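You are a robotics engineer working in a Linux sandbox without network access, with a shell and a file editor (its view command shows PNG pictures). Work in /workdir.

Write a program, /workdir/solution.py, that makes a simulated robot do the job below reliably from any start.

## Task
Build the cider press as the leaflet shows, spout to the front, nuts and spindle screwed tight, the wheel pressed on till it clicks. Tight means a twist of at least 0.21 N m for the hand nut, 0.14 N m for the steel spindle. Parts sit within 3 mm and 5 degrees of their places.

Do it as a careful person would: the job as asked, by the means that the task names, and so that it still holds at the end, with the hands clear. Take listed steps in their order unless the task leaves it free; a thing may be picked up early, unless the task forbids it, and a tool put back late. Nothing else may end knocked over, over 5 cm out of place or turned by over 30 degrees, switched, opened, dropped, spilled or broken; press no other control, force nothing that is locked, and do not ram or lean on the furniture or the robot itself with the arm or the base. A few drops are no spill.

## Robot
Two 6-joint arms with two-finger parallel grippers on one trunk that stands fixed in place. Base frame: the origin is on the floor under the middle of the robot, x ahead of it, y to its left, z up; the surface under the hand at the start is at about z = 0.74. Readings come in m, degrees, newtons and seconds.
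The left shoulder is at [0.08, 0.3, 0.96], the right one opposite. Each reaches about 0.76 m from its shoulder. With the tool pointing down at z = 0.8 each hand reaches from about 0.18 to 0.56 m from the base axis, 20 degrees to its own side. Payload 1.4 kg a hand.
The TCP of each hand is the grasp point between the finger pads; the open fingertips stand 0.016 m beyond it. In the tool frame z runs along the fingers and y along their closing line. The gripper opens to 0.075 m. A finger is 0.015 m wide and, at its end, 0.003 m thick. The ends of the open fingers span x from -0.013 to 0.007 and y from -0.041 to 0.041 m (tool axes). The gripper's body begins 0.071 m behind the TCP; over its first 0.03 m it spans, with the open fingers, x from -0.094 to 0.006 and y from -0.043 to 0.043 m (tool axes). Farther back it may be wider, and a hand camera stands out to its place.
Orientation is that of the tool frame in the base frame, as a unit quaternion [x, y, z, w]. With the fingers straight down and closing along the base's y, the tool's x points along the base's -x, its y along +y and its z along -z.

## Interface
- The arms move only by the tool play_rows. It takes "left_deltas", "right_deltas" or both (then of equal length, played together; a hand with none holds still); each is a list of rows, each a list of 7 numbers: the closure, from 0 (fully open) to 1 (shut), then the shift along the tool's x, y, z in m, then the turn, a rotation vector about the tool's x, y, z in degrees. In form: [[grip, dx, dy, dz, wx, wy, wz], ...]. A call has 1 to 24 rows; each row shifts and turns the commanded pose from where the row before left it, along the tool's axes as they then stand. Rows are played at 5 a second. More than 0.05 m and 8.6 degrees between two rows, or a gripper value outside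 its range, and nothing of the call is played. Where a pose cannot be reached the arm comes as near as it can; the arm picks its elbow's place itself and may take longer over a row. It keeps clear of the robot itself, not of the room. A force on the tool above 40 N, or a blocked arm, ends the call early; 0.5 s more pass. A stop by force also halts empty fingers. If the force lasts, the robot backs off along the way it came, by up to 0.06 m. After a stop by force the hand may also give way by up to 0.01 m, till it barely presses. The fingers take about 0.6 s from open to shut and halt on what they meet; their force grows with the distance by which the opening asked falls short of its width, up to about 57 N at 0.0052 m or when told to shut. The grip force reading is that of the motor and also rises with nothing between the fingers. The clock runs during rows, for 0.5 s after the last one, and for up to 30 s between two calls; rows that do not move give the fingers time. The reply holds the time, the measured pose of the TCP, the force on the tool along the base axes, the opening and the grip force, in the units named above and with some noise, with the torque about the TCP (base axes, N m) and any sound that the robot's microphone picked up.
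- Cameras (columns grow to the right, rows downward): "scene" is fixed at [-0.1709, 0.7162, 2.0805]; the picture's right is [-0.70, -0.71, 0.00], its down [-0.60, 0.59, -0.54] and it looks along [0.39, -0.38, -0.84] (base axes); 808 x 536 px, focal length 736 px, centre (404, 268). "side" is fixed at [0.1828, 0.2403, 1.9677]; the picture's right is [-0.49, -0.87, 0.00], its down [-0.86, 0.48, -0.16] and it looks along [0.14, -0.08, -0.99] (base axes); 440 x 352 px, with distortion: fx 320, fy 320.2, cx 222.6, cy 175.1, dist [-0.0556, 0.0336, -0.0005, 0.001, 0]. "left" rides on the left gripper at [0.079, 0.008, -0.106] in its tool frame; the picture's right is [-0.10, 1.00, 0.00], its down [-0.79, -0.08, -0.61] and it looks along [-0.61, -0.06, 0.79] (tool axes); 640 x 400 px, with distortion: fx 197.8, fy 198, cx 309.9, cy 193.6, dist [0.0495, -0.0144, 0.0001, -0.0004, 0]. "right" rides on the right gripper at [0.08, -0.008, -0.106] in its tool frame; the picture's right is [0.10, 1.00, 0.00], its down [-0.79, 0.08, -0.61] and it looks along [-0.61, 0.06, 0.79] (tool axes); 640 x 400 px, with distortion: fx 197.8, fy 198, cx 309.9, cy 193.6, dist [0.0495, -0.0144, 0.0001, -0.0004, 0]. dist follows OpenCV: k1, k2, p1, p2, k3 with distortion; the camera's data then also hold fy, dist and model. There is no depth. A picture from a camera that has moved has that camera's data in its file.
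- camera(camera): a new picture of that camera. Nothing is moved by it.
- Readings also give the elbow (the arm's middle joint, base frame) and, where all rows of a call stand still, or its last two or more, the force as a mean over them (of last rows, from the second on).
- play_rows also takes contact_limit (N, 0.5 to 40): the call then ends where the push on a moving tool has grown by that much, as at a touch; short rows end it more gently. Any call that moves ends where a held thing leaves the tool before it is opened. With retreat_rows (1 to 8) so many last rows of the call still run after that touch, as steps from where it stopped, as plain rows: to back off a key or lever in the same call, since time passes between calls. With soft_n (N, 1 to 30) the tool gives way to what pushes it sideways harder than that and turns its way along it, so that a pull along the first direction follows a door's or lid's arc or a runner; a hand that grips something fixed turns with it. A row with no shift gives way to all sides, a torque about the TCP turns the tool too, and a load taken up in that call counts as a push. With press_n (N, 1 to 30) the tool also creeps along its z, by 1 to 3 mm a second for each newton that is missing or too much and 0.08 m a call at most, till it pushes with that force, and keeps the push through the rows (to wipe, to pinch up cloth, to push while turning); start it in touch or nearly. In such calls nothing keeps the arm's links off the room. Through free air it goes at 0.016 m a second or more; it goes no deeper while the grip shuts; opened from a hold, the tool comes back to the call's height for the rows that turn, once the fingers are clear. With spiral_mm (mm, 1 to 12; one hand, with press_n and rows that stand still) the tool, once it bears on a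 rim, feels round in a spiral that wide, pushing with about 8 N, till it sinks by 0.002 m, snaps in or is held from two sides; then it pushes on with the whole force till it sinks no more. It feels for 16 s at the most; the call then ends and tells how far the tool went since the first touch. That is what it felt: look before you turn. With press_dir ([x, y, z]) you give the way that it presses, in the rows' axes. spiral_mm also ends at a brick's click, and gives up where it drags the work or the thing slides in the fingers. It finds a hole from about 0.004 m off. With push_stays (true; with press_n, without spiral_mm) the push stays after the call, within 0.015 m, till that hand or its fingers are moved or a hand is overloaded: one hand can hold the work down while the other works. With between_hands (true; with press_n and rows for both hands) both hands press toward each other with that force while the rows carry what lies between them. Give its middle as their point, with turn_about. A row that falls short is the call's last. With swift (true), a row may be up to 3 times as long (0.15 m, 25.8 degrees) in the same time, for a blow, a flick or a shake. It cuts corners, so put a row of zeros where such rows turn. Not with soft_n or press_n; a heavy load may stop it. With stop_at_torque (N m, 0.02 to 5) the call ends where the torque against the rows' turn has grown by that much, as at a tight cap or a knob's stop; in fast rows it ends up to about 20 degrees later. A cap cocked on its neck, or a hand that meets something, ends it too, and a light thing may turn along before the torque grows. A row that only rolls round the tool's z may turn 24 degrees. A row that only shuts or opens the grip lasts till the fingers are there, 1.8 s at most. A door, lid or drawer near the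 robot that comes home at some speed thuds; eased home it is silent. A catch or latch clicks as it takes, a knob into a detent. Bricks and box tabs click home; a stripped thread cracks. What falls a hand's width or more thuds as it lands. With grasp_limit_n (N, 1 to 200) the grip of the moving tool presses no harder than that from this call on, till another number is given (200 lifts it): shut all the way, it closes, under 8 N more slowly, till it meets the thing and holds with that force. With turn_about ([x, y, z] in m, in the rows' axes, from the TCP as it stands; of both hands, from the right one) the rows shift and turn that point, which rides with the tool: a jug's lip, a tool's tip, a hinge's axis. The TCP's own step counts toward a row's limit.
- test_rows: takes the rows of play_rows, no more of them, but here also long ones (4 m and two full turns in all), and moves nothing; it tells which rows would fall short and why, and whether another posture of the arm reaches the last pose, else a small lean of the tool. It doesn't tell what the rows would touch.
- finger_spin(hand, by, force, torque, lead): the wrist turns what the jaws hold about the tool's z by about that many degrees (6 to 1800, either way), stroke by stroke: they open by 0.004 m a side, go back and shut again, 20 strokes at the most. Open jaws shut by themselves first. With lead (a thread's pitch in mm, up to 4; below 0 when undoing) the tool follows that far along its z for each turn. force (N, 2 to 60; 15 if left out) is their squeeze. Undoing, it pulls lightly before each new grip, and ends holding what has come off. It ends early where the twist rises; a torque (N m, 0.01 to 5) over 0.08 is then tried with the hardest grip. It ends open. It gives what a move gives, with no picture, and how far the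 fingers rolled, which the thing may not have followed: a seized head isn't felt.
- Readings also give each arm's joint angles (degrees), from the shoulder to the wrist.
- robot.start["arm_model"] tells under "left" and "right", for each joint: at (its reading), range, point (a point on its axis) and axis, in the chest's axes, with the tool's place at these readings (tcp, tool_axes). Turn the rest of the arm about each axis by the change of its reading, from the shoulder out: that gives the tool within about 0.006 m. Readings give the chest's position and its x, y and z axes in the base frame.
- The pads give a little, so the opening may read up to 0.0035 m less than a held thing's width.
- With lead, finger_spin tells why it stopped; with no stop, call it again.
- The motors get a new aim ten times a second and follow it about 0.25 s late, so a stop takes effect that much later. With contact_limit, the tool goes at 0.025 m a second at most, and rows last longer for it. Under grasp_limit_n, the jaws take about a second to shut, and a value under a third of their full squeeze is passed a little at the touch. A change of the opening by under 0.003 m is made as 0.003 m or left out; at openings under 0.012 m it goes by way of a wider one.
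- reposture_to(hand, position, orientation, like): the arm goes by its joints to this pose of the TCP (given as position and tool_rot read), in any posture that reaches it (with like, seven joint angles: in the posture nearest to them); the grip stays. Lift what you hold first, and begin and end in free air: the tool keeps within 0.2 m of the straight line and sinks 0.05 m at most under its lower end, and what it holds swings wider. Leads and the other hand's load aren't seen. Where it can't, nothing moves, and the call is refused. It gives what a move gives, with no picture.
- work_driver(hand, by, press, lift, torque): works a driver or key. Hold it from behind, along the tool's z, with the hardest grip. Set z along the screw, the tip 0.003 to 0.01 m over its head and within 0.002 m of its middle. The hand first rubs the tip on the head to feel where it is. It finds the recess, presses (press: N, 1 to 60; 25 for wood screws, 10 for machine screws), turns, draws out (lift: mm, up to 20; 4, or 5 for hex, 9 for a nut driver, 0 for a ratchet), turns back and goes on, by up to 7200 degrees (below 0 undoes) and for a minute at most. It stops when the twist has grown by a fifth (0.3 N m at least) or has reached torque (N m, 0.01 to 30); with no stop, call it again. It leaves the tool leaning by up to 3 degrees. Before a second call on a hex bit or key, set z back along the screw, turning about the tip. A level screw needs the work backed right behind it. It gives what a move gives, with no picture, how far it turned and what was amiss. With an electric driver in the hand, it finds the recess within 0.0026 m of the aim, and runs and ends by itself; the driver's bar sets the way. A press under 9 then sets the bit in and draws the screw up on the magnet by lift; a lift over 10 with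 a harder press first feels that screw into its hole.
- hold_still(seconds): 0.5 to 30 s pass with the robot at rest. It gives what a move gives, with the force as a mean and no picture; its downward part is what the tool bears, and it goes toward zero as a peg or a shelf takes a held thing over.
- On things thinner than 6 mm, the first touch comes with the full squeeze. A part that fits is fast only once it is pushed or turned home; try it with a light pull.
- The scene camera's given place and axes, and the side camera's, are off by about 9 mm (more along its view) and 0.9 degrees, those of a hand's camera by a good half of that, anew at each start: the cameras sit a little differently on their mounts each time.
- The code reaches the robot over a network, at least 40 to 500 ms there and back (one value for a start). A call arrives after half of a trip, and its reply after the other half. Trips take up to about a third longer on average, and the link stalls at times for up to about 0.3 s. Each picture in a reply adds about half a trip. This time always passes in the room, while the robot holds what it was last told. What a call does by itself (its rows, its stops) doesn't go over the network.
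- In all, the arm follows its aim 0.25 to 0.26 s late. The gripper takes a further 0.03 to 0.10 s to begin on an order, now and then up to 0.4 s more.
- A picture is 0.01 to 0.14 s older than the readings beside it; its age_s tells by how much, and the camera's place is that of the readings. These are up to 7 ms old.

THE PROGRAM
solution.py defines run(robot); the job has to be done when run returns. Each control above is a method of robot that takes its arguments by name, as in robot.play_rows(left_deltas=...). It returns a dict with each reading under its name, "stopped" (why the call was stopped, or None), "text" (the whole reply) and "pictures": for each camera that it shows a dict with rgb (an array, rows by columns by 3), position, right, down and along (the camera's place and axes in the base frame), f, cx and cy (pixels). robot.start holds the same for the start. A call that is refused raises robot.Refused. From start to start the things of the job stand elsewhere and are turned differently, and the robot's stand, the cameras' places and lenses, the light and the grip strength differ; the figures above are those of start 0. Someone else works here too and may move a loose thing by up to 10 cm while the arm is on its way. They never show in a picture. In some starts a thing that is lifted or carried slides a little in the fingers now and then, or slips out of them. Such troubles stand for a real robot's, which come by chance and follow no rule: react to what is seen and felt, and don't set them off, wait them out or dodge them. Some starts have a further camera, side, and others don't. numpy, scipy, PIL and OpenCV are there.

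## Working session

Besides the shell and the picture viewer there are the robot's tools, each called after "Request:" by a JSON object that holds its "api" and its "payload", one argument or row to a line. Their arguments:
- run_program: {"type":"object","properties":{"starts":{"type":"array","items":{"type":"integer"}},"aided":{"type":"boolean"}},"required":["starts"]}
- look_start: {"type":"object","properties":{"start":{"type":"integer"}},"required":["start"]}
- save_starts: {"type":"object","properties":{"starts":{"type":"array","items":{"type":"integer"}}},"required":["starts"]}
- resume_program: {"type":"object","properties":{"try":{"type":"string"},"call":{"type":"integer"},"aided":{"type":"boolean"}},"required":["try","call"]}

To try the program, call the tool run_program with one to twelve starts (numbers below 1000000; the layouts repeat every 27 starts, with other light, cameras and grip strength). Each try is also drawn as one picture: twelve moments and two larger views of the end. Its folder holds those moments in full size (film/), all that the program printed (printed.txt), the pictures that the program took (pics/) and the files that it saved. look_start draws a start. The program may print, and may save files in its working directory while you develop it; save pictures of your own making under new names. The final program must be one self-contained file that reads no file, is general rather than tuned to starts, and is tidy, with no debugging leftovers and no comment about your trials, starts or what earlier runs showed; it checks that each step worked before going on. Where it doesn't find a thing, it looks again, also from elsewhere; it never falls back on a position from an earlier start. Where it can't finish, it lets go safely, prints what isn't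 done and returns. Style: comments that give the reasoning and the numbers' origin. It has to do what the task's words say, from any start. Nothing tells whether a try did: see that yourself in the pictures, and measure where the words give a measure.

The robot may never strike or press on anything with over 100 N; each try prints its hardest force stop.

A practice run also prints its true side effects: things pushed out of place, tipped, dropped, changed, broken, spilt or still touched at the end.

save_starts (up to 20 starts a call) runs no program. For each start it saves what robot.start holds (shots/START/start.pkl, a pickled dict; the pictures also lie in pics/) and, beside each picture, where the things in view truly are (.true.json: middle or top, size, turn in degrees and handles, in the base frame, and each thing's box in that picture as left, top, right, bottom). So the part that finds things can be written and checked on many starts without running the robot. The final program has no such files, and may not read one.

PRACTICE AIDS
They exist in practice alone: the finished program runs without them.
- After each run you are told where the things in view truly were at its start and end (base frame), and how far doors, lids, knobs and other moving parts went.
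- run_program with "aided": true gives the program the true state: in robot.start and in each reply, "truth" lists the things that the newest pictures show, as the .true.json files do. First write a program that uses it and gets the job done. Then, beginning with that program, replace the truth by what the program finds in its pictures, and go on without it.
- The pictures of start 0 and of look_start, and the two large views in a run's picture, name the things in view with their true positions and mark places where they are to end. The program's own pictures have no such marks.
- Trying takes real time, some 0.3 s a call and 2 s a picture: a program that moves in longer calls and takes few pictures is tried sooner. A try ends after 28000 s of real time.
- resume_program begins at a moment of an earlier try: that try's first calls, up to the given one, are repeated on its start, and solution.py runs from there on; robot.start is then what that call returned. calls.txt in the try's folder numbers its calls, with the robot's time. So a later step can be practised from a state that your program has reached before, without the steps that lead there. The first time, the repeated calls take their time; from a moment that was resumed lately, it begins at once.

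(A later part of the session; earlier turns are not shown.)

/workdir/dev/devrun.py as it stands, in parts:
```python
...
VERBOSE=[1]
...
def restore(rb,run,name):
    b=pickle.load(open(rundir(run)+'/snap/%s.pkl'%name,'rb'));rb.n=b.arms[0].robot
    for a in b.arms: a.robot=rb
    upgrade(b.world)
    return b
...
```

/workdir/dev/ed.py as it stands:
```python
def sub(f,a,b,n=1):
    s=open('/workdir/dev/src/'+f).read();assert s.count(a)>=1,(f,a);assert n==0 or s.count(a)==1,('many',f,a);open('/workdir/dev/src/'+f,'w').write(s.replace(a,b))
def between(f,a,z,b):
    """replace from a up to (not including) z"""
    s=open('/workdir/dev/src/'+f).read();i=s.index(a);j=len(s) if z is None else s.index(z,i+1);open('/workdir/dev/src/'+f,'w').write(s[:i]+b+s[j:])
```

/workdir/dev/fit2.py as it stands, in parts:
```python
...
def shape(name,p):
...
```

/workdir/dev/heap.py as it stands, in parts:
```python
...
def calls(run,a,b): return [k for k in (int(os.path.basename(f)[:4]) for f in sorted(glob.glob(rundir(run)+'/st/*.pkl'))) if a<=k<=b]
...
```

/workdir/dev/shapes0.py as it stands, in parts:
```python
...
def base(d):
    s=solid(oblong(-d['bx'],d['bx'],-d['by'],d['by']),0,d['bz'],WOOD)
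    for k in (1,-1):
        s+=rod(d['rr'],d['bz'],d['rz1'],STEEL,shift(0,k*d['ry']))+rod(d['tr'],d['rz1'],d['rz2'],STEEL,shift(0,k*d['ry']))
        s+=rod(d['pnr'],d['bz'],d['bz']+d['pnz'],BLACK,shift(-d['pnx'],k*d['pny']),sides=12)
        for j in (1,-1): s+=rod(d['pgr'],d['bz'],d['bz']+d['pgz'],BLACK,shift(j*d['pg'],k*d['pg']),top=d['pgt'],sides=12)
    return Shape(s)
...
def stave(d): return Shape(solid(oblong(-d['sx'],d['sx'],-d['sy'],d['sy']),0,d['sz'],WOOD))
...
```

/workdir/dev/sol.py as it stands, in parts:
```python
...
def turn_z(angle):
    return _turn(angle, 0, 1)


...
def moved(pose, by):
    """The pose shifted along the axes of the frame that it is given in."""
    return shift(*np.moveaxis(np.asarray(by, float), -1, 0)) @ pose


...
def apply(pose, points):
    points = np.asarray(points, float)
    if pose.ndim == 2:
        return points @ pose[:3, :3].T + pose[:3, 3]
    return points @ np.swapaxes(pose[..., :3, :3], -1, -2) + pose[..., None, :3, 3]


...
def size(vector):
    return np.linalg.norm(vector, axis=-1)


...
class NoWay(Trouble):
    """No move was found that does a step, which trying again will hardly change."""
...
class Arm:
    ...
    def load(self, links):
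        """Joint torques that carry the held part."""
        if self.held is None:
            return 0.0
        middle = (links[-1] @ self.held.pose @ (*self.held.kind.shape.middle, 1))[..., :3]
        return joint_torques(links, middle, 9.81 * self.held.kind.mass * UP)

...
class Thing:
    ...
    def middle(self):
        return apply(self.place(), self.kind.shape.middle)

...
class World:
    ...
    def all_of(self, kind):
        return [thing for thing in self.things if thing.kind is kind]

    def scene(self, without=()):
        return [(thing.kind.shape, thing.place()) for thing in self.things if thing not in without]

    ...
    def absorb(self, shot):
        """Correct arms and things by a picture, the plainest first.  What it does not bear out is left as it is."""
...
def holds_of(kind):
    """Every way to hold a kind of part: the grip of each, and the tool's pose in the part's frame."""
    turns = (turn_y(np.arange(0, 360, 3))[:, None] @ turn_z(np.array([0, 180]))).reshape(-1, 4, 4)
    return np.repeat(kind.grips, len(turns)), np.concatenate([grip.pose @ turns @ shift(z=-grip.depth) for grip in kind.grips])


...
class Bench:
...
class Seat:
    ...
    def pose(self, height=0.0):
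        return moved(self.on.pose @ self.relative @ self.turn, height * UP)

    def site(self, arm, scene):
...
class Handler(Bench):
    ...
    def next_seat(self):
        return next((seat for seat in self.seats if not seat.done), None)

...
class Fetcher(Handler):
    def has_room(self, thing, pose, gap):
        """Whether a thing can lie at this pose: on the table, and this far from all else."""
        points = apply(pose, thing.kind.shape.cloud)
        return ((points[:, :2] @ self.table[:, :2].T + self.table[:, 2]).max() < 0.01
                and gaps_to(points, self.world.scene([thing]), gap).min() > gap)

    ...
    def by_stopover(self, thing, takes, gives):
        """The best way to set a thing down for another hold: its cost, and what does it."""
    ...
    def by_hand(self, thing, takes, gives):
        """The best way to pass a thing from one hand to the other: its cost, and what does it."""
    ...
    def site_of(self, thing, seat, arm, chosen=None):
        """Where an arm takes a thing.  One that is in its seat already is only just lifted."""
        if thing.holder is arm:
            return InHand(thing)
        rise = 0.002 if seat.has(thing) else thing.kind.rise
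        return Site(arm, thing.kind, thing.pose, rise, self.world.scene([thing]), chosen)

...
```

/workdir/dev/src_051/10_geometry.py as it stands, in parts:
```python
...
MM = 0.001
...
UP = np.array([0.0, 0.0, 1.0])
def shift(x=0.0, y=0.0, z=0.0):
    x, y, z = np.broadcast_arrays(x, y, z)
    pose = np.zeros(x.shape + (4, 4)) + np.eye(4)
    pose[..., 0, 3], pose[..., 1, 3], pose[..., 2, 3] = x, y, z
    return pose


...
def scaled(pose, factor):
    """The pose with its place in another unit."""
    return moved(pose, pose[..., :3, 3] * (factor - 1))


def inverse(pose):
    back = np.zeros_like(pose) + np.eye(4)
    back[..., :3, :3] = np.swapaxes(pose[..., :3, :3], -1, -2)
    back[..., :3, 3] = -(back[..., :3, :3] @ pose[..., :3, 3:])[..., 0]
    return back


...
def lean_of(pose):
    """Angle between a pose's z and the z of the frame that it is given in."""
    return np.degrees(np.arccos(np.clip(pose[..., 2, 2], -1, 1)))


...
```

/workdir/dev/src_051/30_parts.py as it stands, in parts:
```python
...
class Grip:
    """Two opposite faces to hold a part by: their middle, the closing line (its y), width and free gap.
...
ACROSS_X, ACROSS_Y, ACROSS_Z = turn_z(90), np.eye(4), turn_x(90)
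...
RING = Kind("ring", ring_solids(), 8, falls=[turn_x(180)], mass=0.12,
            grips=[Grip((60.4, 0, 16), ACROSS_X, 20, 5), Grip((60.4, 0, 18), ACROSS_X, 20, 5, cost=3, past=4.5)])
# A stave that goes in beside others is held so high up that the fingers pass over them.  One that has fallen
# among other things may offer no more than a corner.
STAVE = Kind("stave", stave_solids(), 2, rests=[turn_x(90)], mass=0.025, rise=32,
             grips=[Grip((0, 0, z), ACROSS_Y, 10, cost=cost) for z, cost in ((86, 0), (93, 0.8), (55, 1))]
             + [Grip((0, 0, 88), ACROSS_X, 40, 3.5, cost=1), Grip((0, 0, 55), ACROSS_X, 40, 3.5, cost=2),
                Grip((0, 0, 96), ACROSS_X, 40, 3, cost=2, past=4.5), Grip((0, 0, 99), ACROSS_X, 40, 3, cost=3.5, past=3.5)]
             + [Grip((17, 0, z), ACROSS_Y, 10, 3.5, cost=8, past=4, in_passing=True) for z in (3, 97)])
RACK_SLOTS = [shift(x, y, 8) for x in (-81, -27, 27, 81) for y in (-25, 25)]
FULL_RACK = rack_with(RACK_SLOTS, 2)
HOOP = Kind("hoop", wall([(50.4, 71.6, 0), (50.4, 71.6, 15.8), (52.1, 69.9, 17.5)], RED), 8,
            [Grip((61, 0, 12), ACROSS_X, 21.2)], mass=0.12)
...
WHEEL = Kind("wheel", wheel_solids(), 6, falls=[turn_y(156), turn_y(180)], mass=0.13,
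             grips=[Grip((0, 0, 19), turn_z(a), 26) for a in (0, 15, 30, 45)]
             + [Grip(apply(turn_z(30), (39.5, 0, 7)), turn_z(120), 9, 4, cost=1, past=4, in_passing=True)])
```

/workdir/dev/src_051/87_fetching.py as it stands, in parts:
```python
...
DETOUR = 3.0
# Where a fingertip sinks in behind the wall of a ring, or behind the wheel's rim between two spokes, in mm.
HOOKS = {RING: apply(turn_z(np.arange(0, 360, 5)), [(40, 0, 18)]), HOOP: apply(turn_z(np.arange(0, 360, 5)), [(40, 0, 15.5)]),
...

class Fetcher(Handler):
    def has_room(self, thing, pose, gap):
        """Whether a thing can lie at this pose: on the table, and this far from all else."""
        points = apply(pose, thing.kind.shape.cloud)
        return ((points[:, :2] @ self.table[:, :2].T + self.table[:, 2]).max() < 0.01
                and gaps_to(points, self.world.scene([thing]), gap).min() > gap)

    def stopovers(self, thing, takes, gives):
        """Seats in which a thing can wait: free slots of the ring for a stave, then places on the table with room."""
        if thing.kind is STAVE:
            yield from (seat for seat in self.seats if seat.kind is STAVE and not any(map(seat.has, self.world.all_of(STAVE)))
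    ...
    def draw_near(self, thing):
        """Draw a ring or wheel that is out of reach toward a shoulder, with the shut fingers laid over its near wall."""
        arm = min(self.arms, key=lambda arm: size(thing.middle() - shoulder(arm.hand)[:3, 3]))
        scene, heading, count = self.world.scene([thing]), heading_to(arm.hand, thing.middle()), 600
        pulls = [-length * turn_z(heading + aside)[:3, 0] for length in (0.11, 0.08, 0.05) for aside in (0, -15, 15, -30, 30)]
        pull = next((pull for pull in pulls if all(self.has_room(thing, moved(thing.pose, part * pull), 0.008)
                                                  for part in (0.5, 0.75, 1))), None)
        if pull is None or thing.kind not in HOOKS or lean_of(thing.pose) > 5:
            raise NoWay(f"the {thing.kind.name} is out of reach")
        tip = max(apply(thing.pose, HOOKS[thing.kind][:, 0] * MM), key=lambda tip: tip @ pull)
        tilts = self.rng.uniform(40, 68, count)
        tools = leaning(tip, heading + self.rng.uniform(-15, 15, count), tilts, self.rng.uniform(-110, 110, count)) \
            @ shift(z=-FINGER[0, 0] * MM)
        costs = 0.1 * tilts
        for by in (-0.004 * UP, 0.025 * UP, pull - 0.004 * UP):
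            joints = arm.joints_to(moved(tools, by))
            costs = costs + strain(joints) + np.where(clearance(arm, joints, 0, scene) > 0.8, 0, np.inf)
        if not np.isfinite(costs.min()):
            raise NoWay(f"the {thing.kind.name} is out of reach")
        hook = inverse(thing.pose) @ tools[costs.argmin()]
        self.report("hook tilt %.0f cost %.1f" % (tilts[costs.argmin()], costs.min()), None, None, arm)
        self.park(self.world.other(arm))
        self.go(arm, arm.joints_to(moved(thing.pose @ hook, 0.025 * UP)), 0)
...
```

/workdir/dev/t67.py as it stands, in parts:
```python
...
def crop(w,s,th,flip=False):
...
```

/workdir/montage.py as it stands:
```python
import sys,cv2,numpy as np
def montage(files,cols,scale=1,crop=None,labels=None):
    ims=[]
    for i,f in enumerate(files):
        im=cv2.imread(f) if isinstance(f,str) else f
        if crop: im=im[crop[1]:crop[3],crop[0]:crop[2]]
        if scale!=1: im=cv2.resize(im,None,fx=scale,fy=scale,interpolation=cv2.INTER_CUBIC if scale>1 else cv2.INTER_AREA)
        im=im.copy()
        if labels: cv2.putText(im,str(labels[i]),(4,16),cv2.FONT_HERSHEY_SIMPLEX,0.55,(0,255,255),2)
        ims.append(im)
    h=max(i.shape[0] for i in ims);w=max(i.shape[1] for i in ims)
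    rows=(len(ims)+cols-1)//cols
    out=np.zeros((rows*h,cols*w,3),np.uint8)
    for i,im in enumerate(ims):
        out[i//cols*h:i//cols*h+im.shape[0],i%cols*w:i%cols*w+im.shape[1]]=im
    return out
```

```bash
cd /workdir/dev; cat > t70.py <<'E'
from heap import *
VERBOSE[0]=0
class D: pass
b=restore(D(),'051_start406','t0411');th=[t for t in b.world.all_of(STAVE) if not t.seated][0];seat=b.next_seat()
Bench.report=lambda b,tag,*a:print(tag)
print(th.pose.round(2),b.base.pose[:3,3],seat.pose().round(2))
grips,holds=holds_of(STAVE)
sites=[b.site_of(th,seat,a) for a in b.arms]
gives=[seat.site(a,b.world.scene([th])) for a in b.arms]
for s in sites+gives:
    print(s.arm.hand,np.isfinite(s.cost).sum(),s.cost.min(),[(k,int(np.isfinite(s.cost[grips==g]).sum()),round(float(s.cost[grips==g].min()),1)) for k,g in enumerate(STAVE.grips) if np.isfinite(s.cost[grips==g].min())])
    print([ (int(k//240),int(k%240//2*3),int(k%2)) for k in np.flatnonzero(np.isfinite(s.cost))][::3])
for t in b.world.things: print(t.kind.name,t.middle().round(3))
E
python t70.py; grep -n "slipped\|thud\|find \|direct\|by_\|take\|-- fit" ../runs/051_start406/log.txt | head -80
```

```text
[[-0.69 -0.01 -0.72  0.63]
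 [-0.72 -0.01  0.69  0.3 ]
 [-0.01  1.   -0.    0.75]
 [ 0.    0.    0.    1.  ]] [0.49 0.15 0.74] [[ 1.   -0.    0.    0.49]
 [ 0.    1.   -0.    0.09]
 [-0.    0.    1.    0.77]
 [ 0.    0.    0.    1.  ]]
left 20 4.626289262158067 [(6, 20, 4.6)]
[(6, 90, 1), (6, 99, 1), (6, 108, 1), (6, 117, 1), (6, 249, 0), (6, 258, 0), (6, 267, 0)]
right 0 inf []
[]
left 184 0.23826748839688275 [(0, 40, 0.2), (1, 48, 0.6), (2, 10, 1.6), (5, 40, 1.8), (6, 46, 2.2)]
[(0, 117, 0), (0, 126, 0), (0, 135, 0), (0, 144, 0), (0, 153, 0), (0, 162, 0), (0, 171, 0), (0, 189, 1), (0, 198, 1), (0, 207, 1), (0, 216, 1), (0, 225, 1), (0, 234, 1), (0, 243, 1), (1, 111, 0), (1, 120, 0), (1, 129, 0), (1, 138, 0), (1, 147, 0), (1, 156, 0), (1, 165, 0), (1, 174, 0), (1, 192, 1), (1, 201, 1), (1, 210, 1), (1, 219, 1), (1, 228, 1), (1, 237, 1), (1, 246, 1), (1, 255, 1), (2, 162, 0), (2, 192, 1), (2, 201, 1), (5, 147, 0), (5, 150, 1), (5, 159, 0), (5, 162, 1), (5, 168, 0), (5, 171, 1), (5, 180, 0), (5, 186, 0), (5, 192, 0), (5, 195, 1), (5, 201, 0), (5, 207, 0), (5, 213, 0), (6, 141, 1), (6, 147, 1), (6, 153, 0), (6, 156, 1), (6, 162, 0), (6, 165, 1), (6, 171, 0), (6, 177, 1), (6, 183, 0), (6, 189, 1), (6, 195, 0), (6, 198, 1), (6, 204, 0), (6, 207, 1), (6, 213, 0), (6, 219, 0)]
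right 66 0.6304734433554752 [(0, 20, 0.6), (1, 28, 1.0), (5, 8, 6.4), (6, 10, 5.5)]
[(0, 117, 0), (0, 126, 0), (0, 135, 0), (0, 144, 0), (0, 222, 1), (0, 231, 1), (0, 240, 1), (1, 108, 0), (1, 117, 0), (1, 126, 0), (1, 135, 0), (1, 144, 0), (1, 222, 1), (1, 231, 1), (1, 240, 1), (1, 249, 1), (5, 87, 0), (5, 96, 0), (5, 270, 1), (6, 90, 0), (6, 99, 0), (6, 267, 1)]
base [0.49 0.15 0.84]
rack [ 0.31 -0.15  0.76]
stave [0.44 0.19 0.82]
stave [0.49 0.21 0.82]
stave [0.44 0.1  0.82]
stave [0.53 0.11 0.82]
stave [0.59 0.33 0.74]
stave [0.55 0.15 0.82]
stave [0.53 0.19 0.82]
stave [0.43 0.15 0.82]
beam [0.28 0.16 0.75]
hoop [ 0.6  -0.14  0.75]
ring [0.49 0.15 0.78]
ram [ 0.59 -0.38  0.8 ]
wheel [0.44 0.68 0.75]
cup [ 0.35 -0.34  0.77]
nut [0.34 0.31 0.75]
nut [0.28 0.61 0.75]
pan [0.47 0.15 0.77]
spindle [ 0.42 -0.43  0.75]
94:-- fit 0 pan call 71 t 116.4
95:    direct pan 0.3 71  F [-0.4  0.1 -0.5] w75.0   
96:    take pan left grip 20 tilt 9 at [0.38 0.47 0.75] None
119:-- fit 1 ring call 113 t 207.3
120:    direct ring 0.6 113  F [-0.1  1.4  0.1] w18.5   
121:    take ring left grip 0 tilt 33 at [0.61 0.4  0.75] None
151:-- fit 2 stave call 159 t 277.1
152:    direct stave 1.5 159  F [-0.7 -0.1 -0.6] w30.2   
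153:    take stave left grip 0 tilt 42 at [ 0.34 -0.12  0.8 ] None
157:!! call 172 play_rows heard thud stopped stopped in row 6 (left hand): the held thing left the tool; the commanded pose is now the measured one
163:    find stave 0.62 [0.59 0.33 0.75] tilt 89 False True 188  F [-1.3 -0.8  0.3] w74.5 m98/157  
164:    find stave 0.50 [0.61 0.32 0.74] tilt 76 False True 188  F [-1.3 -0.8  0.3] w74.5 m98/157  
165:-- fit 2 stave call 188 t 359.2
166:    direct stave 1.5 188  F [-1.3 -0.8  0.3] w74.5   
167:    take stave left grip 0 tilt 42 at [ 0.29 -0.12  0.8 ] None
184:-- fit 3 stave call 216 t 420.9
185:    direct stave 1.0 216  F [2.2 0.1 0.5] w24.0   
186:    take stave left grip 0 tilt 36 at [ 0.28 -0.17  0.8 ] None
202:-- fit 4 stave call 247 t 481.0
203:    direct stave 0.5 247  F [-0.3 -0.3 -0.7] w24.0   
204:    take stave left grip 0 tilt 24 at [ 0.34 -0.07  0.8 ] None
220:-- fit 5 stave call 276 t 536.0
221:    direct stave 0.4 276  F [ 0.8 -0.1 -0.5] w24.0   
222:    take stave left grip 0 tilt 15 at [ 0.29 -0.07  0.8 ] None
240:-- fit 6 stave call 308 t 588.2
241:    direct stave 0.7 308  F [-0.2 -0.1  0.9] w24.0   
242:    take stave left grip 0 tilt 36 at [ 0.34 -0.18  0.8 ] None
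258:-- fit 7 stave call 332 t 630.0
259:    direct stave 0.7 332  F [ 0.  -1.   0.3] w24.0   
260:    take stave left grip 0 tilt 39 at [ 0.28 -0.23  0.8 ] None
276:-- fit 8 stave call 358 t 675.6
277:    direct stave 1.0 358  F [-0.4  0.8  0.5] w24.0   
278:    take stave left grip 0 tilt 45 at [ 0.33 -0.23  0.8 ] None
307:-- fit 9 stave call 411 t 768.7
308:    direct stave inf 411  F [ 0.1 -0.8  0.1] w24.0   
309:    by_hand inf 411  F [ 0.1 -0.8  0.1] w24.0   
310:    by_stopover inf 411  F [ 0.1 -0.8  0.1] w24.0   
313:-- fit 9 stave call 416 t 780.0
314:    direct stave inf 416  F [ 0.1 -0.6  0.9] w24.0   
315:    by_hand inf 416  F [ 0.1 -0.6  0.9] w24.0   
316:    by_stopover inf 416  F [ 0.1 -0.6  0.9] w24.0   
319:-- fit 9 stave call 421 t 791.5
320:    direct stave inf 421  F [0.1 0.5 0. ] w24.0   
321:    by_hand inf 421  F [0.1 0.5 0. ] w24.0   
322:    by_stopover inf 421  F [0.1 0.5 0. ] w24.0   
325:-- fit 9 stave call 424 t 797.1
326:    direct stave inf 424  F [ 0.2 -0.8 -0.6] w24.0   
327:    by_hand inf 424  F [ 0.2 -0.8 -0.6] w24.0   
328:    by_stopover inf 424  F [ 0.2 -0.8 -0.6] w24.0   
```

```bash
cd /workdir/dev; sed -n 157,166p ../runs/051_start406/log.txt; ls ../runs/051_start406/st | sed -n 75,100p | tr '\n' ' '; cat t67.py | head -40
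```

```text
!! call 172 play_rows heard thud stopped stopped in row 6 (left hand): the held thing left the tool; the commanded pose is now the measured one
While fitting the stave: the left arm was stopped: stopped in row 6 (left hand): the held thing left the tool; the commanded pose is now the measured one.
== snap t0173 call 173 t 330.1
  #181 l cam 1.7mm 0.25° (0.2s) bas97/149 sta0/98
  #185 l cam 0.4mm 0.11° (0.2s) bas93/99 sta0/67
  #188 l cam 1.0mm 0.25° (0.1s) bas82/114
    find stave 0.62 [0.59 0.33 0.75] tilt 89 False True 188  F [-1.3 -0.8  0.3] w74.5 m98/157  
    find stave 0.50 [0.61 0.32 0.74] tilt 76 False True 188  F [-1.3 -0.8  0.3] w74.5 m98/157  
-- fit 2 stave call 188 t 359.2
    direct stave 1.5 188  F [-1.3 -0.8  0.3] w74.5   
0276.pkl 0279.pkl 0281.pkl 0286.pkl 0293.pkl 0296.pkl 0299.pkl 0301.pkl 0305.pkl 0308.pkl 0311.pkl 0314.pkl 0316.pkl 0321.pkl 0325.pkl 0329.pkl 0332.pkl 0335.pkl 0337.pkl 0339.pkl 0347.pkl 0351.pkl 0355.pkl 0358.pkl 0362.pkl 0364.pkl from heap import *
from montage import montage
VERBOSE[0]=0
def crop(w,s,th,flip=False):
    s.aim();P=th.place()@(shift(z=.1)@turn_y(180) if flip else np.eye(4))
    # rectified view of the face that looks to the camera
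    side=np.sign(apply(inverse(P),s.picture.pose[:3,3])[1])
    z,x=np.meshgrid(np.arange(-10,110,.25),np.arange(-30,30,.25))
    pts=np.stack([x,0*x+3.5*side,z],-1)*MM
    pix=s.picture.pixels(apply(inverse(s.picture.pose)@P,pts.reshape(-1,3))).reshape(*x.shape,2)
    im=cv2.remap(s.picture.rgb,pix.astype(np.float32),None,cv2.INTER_CUBIC)[...,::-1].copy()
    for xx in (-20,20):
        for zz in (0,100): cv2.circle(im,((zz+10)*4,(xx+30)*4),1,(0,255,0),-1)
    return im,size(s.picture.pose[:3,3]-th.middle())
if __name__=='__main__':
  ims=[];labs=[]
  for run,ns in (('049_start380',[451]),('037_start177',calls('037_start177',672,700)),('048_start391',[179,185])):
    for n in ns:
        try: w,s=load(run,n)
        except Exception as e: print(run,n,e);continue
        w.absorb(s);th=min([t for t in w.all_of(STAVE)],key=lambda t:t.seated+size(t.middle()-s.picture.pose[:3,3])-abs(lean_of(t.place()))/90)
        im,d=crop(w,s,th);ims.append(im);labs.append('%s %d %.2f'%(run[-3:],n,d))
  cv2.imwrite('../tmp/a.png',montage(ims,3,labels=labs))
```

```bash
cd /workdir/dev; cat > t71.py <<'E'
from t67 import *
ims=[];labs=[]
run='051_start406'
for n in calls(run,175,190)+calls(run,411,426):
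    try: w,s=load(run,n)
    except Exception as e: print(run,n,e);continue
    w.absorb(s);th=min([t for t in w.all_of(STAVE)],key=lambda t:size(t.middle()-(0.597,.336,.745)))
    if size(th.middle()-(0.597,.336,.745))>.03: continue
    im,d=crop(w,s,th);ims.append(im);labs.append('%s %d %.2f'%(run[-3:],n,d))
cv2.imwrite('../tmp/a.png',montage(ims[:6],3,labels=labs[:6]));print(labs)
E
python t71.py; ls ../start0/pics; ls ../start0
```

```text
['406 188 0.22', '406 411 0.41']
000_left.json
000_left.png
000_right.json
000_right.png
000_scene.json
000_scene.png
000_side.json
000_side.png
pics
```

View /workdir/tmp/a.png

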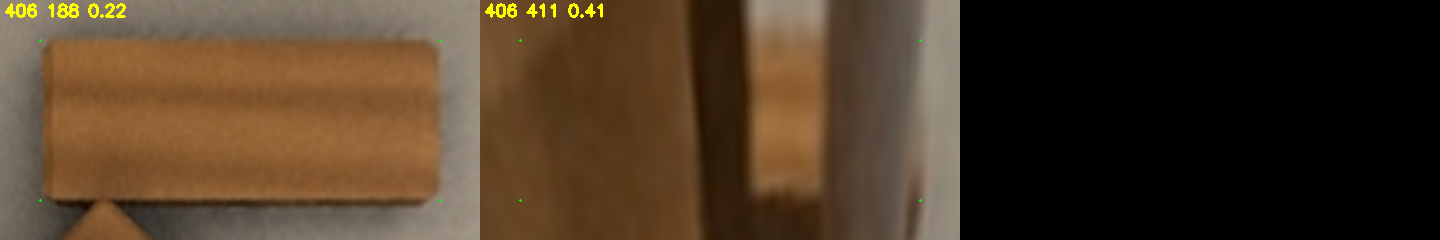

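```bash
cd /workdir/dev; cat ed.py; cat > t72.py <<'E'
from heap import *
import sys
VERBOSE[0]=0
class D: pass
Bench.report=lambda b,tag,*a:None
rng=np.random.default_rng(1);part=int(sys.argv[1]);N=int(sys.argv[2]) if len(sys.argv)>2 else 3
res=[]
for k,run in enumerate('406 409 412 413 415 417 419 421 422 423 424 426'.split()):
  for i in range(N):
    b=restore(D(),'051_start'+run,'s08');th=[t for t in b.world.all_of(STAVE) if not t.seated][0];seat=b.next_seat();start=th.middle()
    while True:
        p=start+(seat.pose()[:3,3]-start)*rng.uniform(0,1)+rng.normal(0,.1,3);p[2]=TABLE_Z
        pose=turn_z(rng.uniform(0,360))@STAVE.rests[0];pose=moved(pose,p-apply(pose,STAVE.shape.middle)*[1,1,0])
        if b.has_room(th,pose,.002): break
    if k%2!=part: continue
    b.world.put(th,pose,SET_DOWN)
    if hasattr(b,'face'): b.face(th)
    t=time.time()
    sites=[b.site_of(th,seat,a) for a in b.arms];gives=[seat.site(a,b.world.scene([th])) for a in b.arms]
    d=min((s.cost+g.cost).min() for s,g in zip(sites,gives))
    takes=[s for s in sites if np.isfinite(s.cost.min())];gives=[g for g in gives if np.isfinite(g.cost.min())]
    h=s_=np.inf
    if d>AWKWARD and takes:
        h=b.by_hand(th,takes,gives)[0]
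        if min(h,d)>2*AWKWARD: s_=b.by_stopover(th,takes,gives)[0]
    res.append(min(d,h,s_))
    print(run,th.middle()[:2].round(2),'takes',[(s.arm.hand[0],round(float(s.cost.min()),1)) for s in takes],'gives',[(s.arm.hand[0],round(float(s.cost.min()),1)) for s in gives],'direct %.1f hand %.1f stop %.1f  %.0fs'%(d,h,s_,time.time()-t),flush=True)
print('finite',np.isfinite(res).sum(),len(res))
E
(timeout 500 python t72.py 0 2 > ../tmp/o0.txt 2>&1 & timeout 500 python t72.py 1 2 > ../tmp/o1.txt 2>&1; wait); cat ../tmp/o0.txt ../tmp/o1.txt
```

```text
def sub(f,a,b,n=1):
    s=open('/workdir/dev/src/'+f).read();assert s.count(a)>=1,(f,a);assert n==0 or s.count(a)==1,('many',f,a);open('/workdir/dev/src/'+f,'w').write(s.replace(a,b))
def between(f,a,z,b):
    """replace from a up to (not including) z"""
    s=open('/workdir/dev/src/'+f).read();i=s.index(a);j=len(s) if z is None else s.index(z,i+1);open('/workdir/dev/src/'+f,'w').write(s[:i]+b+s[j:])
406 [0.47 0.4 ] takes [('l', 2.8)] gives [('l', 0.2), ('r', 0.6)] direct inf hand inf stop inf  3s
406 [0.47 0.46] takes [('l', 2.9)] gives [('l', 0.2), ('r', 0.6)] direct inf hand 16.3 stop inf  4s
412 [ 0.43 -0.23] takes [('r', 2.7)] gives [('l', 0.3), ('r', 0.8)] direct inf hand 16.4 stop inf  3s
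412 [0.5  0.36] takes [('l', 3.9)] gives [('l', 0.3), ('r', 0.8)] direct inf hand inf stop 15.8  3s
415 [ 0.58 -0.21] takes [('r', 9.4)] gives [('l', 0.7), ('r', 1.9)] direct inf hand inf stop inf  1s
415 [ 0.61 -0.26] takes [] gives [('l', 0.7), ('r', 1.9)] direct inf hand inf stop inf  0s
419 [ 0.58 -0.42] takes [] gives [('l', 0.6), ('r', 1.8)] direct inf hand inf stop inf  0s
419 [ 0.57 -0.37] takes [('r', 4.2)] gives [('l', 0.6), ('r', 1.8)] direct 11.6 hand 21.2 stop inf  1s
422 [ 0.47 -0.24] takes [('r', 2.7)] gives [('l', 0.3), ('r', 0.5)] direct 8.9 hand 9.1 stop inf  1s
422 [ 0.48 -0.16] takes [('l', 8.6), ('r', 2.8)] gives [('l', 0.3), ('r', 0.5)] direct 9.0 hand 9.2 stop inf  2s
424 [ 0.44 -0.27] takes [] gives [('l', 0.4), ('r', 0.4)] direct inf hand inf stop inf  1s
424 [ 0.45 -0.17] takes [('r', 3.8)] gives [('l', 0.4), ('r', 0.4)] direct inf hand 11.3 stop inf  1s
finite 7 12
409 [ 0.55 -0.17] takes [('r', 7.7)] gives [('l', 0.4), ('r', 1.8)] direct inf hand 14.6 stop inf  1s
409 [ 0.53 -0.18] takes [('r', 4.3)] gives [('l', 0.4), ('r', 1.8)] direct 11.9 hand 11.9 stop inf  1s
413 [ 0.61 -0.19] takes [('r', 4.4)] gives [('l', 0.6), ('r', 1.8)] direct inf hand inf stop 19.4  1s
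413 [ 0.63 -0.34] takes [] gives [('l', 0.6), ('r', 1.8)] direct inf hand inf stop inf  0s
417 [ 0.61 -0.14] takes [] gives [('l', 0.4), ('r', 1.8)] direct inf hand inf stop inf  1s
417 [ 0.57 -0.19] takes [('r', 3.4)] gives [('l', 0.4), ('r', 1.8)] direct 6.8 hand inf stop inf  1s
421 [ 0.53 -0.15] takes [] gives [('l', 0.8), ('r', 0.6)] direct inf hand inf stop inf  1s
421 [ 0.6  -0.26] takes [] gives [('l', 0.8), ('r', 0.6)] direct inf hand inf stop inf  0s
423 [ 0.58 -0.11] takes [('r', 9.6)] gives [('l', 0.4), ('r', 1.9)] direct inf hand 14.6 stop 29.1  3s
423 [0.53 0.35] takes [('l', 4.3)] gives [('l', 0.4), ('r', 1.9)] direct inf hand inf stop 17.3  2s
426 [ 0.55 -0.24] takes [('r', 12.5)] gives [('l', 0.3), ('r', 1.8)] direct inf hand 19.3 stop 26.8  2s
426 [ 0.53 -0.23] takes [] gives [('l', 0.3), ('r', 1.8)] direct inf hand inf stop inf  1s
finite 7 12
```

```bash
cd /workdir/dev; python - <<'E'
from ed import *
sub('30_parts.py','''# A stave that goes in beside others is held so high up that the fingers pass over them.  One that has fallen
# among other things may offer no more than a corner.''','''# A stave that goes in beside others is held so high up that the fingers pass over them.  One that has fallen
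# among other things may offer no more than a corner, and one that lies flat only the upper half of its edges.''')
sub('30_parts.py','''             + [Grip((17, 0, z), ACROSS_Y, 10, 3.5, cost=8, past=4, in_passing=True) for z in (3, 97)])''',
'''             + [Grip((17, 0, z), ACROSS_Y, 10, 3.5, cost=8, past=4, in_passing=True) for z in (3, 97)]
             + [Grip((0, 2.5, z), ACROSS_X, 40, 5, cost=4, past=4.5, in_passing=True) for z in (20, 50)])''')
between('87_fetching.py','# Where a fingertip sinks in','\n\nclass Fetcher','''# Where a fingertip sinks in to draw a thing along the pose's x, in mm: 2 mm deep and 10 mm behind the wall of a ring,
# the wheel's rim between two spokes, or a long edge of a lying stave.
HOOKS = {RING: turn_z(np.arange(0, 360, 5)) @ shift(40, 0, 18), HOOP: turn_z(np.arange(0, 360, 5)) @ shift(40, 0, 15.5),
         WHEEL: turn_z(np.arange(30, 360, 60)) @ shift(25, 0, 7), STAVE: shift(0, -50) @ STAVE.alike @ shift(-30, 0, 8)}
''')
between('87_fetching.py','        """Draw a ring or wheel','        arm = min(self.arms','''        """Draw a flat thing that is out of reach toward a shoulder, with the shut fingers laid over an edge of it."""
''')
sub('87_fetching.py','''        if pull is None or thing.kind not in HOOKS or lean_of(thing.pose) > 5:
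            raise NoWay(f"the {thing.kind.name} is out of reach")
        tip = max(apply(thing.pose, HOOKS[thing.kind][:, 0] * MM), key=lambda tip: tip @ pull)
''','''        lying = min(thing.pose @ thing.kind.alike @ inverse(thing.kind.rests[0]), key=lean_of)
        if pull is None or thing.kind not in HOOKS or lean_of(lying) > 5:
            raise NoWay(f"the {thing.kind.name} is out of reach")
        tip = max(lying @ scaled(HOOKS[thing.kind], MM), key=lambda hook: hook[:3, 0] @ pull)[:3, 3]
''')
sub('87_fetching.py','for by in (-0.004 * UP, 0.025 * UP, pull - 0.004 * UP):','for by in (-0.002 * UP, 0.025 * UP, pull - 0.002 * UP):')
E
grep -n "def scaled" -A8 src/10_geometry.py; grep -n "def lean_of" -A4 src/10_geometry.py; python build.py; (timeout 500 python t72.py 0 2 > ../tmp/o0.txt 2>&1 & timeout 500 python t72.py 1 2 > ../tmp/o1.txt 2>&1; wait); cat ../tmp/o0.txt ../tmp/o1.txt
```

```text
63:def scaled(pose, factor):
64-    """The pose with its place in another unit."""
65-    return moved(pose, pose[..., :3, 3] * (factor - 1))
66-
67-
68-def inverse(pose):
69-    back = np.zeros_like(pose) + np.eye(4)
70-    back[..., :3, :3] = np.swapaxes(pose[..., :3, :3], -1, -2)
71-    back[..., :3, 3] = -(back[..., :3, :3] @ pose[..., :3, 3:])[..., 0]
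102:def lean_of(pose):
103-    """Angle between a pose's z and the z of the frame that it is given in."""
104-    return np.degrees(np.arccos(np.clip(pose[..., 2, 2], -1, 1)))
105-
106-
406 [0.47 0.4 ] takes [('l', 2.2)] gives [('l', 0.2), ('r', 0.6)] direct inf hand 6.7 stop inf  2s
406 [0.47 0.46] takes [('l', 2.2)] gives [('l', 0.2), ('r', 0.6)] direct inf hand 7.0 stop inf  2s
412 [ 0.43 -0.23] takes [('r', 2.7)] gives [('l', 0.3), ('r', 0.8)] direct inf hand 13.4 stop inf  2s
412 [0.5  0.36] takes [('l', 2.1)] gives [('l', 0.3), ('r', 0.8)] direct inf hand 6.7 stop inf  2s
415 [ 0.58 -0.21] takes [('r', 2.4)] gives [('l', 0.7), ('r', 1.9)] direct inf hand 6.8 stop inf  1s
415 [ 0.61 -0.26] takes [] gives [('l', 0.7), ('r', 1.9)] direct inf hand inf stop inf  0s
419 [ 0.58 -0.42] takes [('r', 2.6)] gives [('l', 0.6), ('r', 1.8)] direct inf hand 7.5 stop inf  1s
419 [ 0.57 -0.37] takes [('r', 3.7)] gives [('l', 0.6), ('r', 1.8)] direct 11.6 hand 8.3 stop inf  1s
422 [ 0.47 -0.24] takes [('r', 2.2)] gives [('l', 0.3), ('r', 0.5)] direct 8.9 hand 6.5 stop inf  3s
422 [ 0.48 -0.16] takes [('l', 3.3), ('r', 2.2)] gives [('l', 0.3), ('r', 0.5)] direct 9.0 hand 6.4 stop inf  2s
424 [ 0.44 -0.27] takes [] gives [('l', 0.4), ('r', 0.4)] direct inf hand inf stop inf  1s
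424 [ 0.45 -0.17] takes [('r', 2.1)] gives [('l', 0.4), ('r', 0.4)] direct inf hand 10.8 stop inf  2s
finite 10 12
409 [ 0.55 -0.17] takes [('r', 7.7)] gives [('l', 0.4), ('r', 1.8)] direct inf hand 14.8 stop inf  1s
409 [ 0.53 -0.18] takes [('r', 4.3)] gives [('l', 0.4), ('r', 1.8)] direct 11.9 hand 12.4 stop inf  1s
413 [ 0.61 -0.19] takes [('r', 2.5)] gives [('l', 0.6), ('r', 1.8)] direct inf hand 7.1 stop inf  1s
413 [ 0.63 -0.34] takes [('r', 2.7)] gives [('l', 0.6), ('r', 1.8)] direct inf hand 7.7 stop inf  1s
417 [ 0.61 -0.14] takes [] gives [('l', 0.4), ('r', 1.8)] direct inf hand inf stop inf  1s
417 [ 0.57 -0.19] takes [('r', 2.7)] gives [('l', 0.4), ('r', 1.8)] direct 6.8 hand inf stop inf  1s
421 [ 0.53 -0.15] takes [('r', 2.4)] gives [('l', 0.8), ('r', 0.6)] direct inf hand 7.6 stop inf  1s
421 [ 0.6  -0.26] takes [] gives [('l', 0.8), ('r', 0.6)] direct inf hand inf stop inf  0s
423 [ 0.58 -0.11] takes [('r', 2.3)] gives [('l', 0.4), ('r', 1.9)] direct inf hand 6.5 stop inf  3s
423 [0.53 0.35] takes [('l', 2.2)] gives [('l', 0.4), ('r', 1.9)] direct inf hand 9.9 stop inf  2s
426 [ 0.55 -0.24] takes [('r', 2.2)] gives [('l', 0.3), ('r', 1.8)] direct inf hand 6.5 stop inf  2s
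426 [ 0.53 -0.23] takes [('r', 2.3)] gives [('l', 0.3), ('r', 1.8)] direct inf hand 6.6 stop inf  2s
finite 10 12
```

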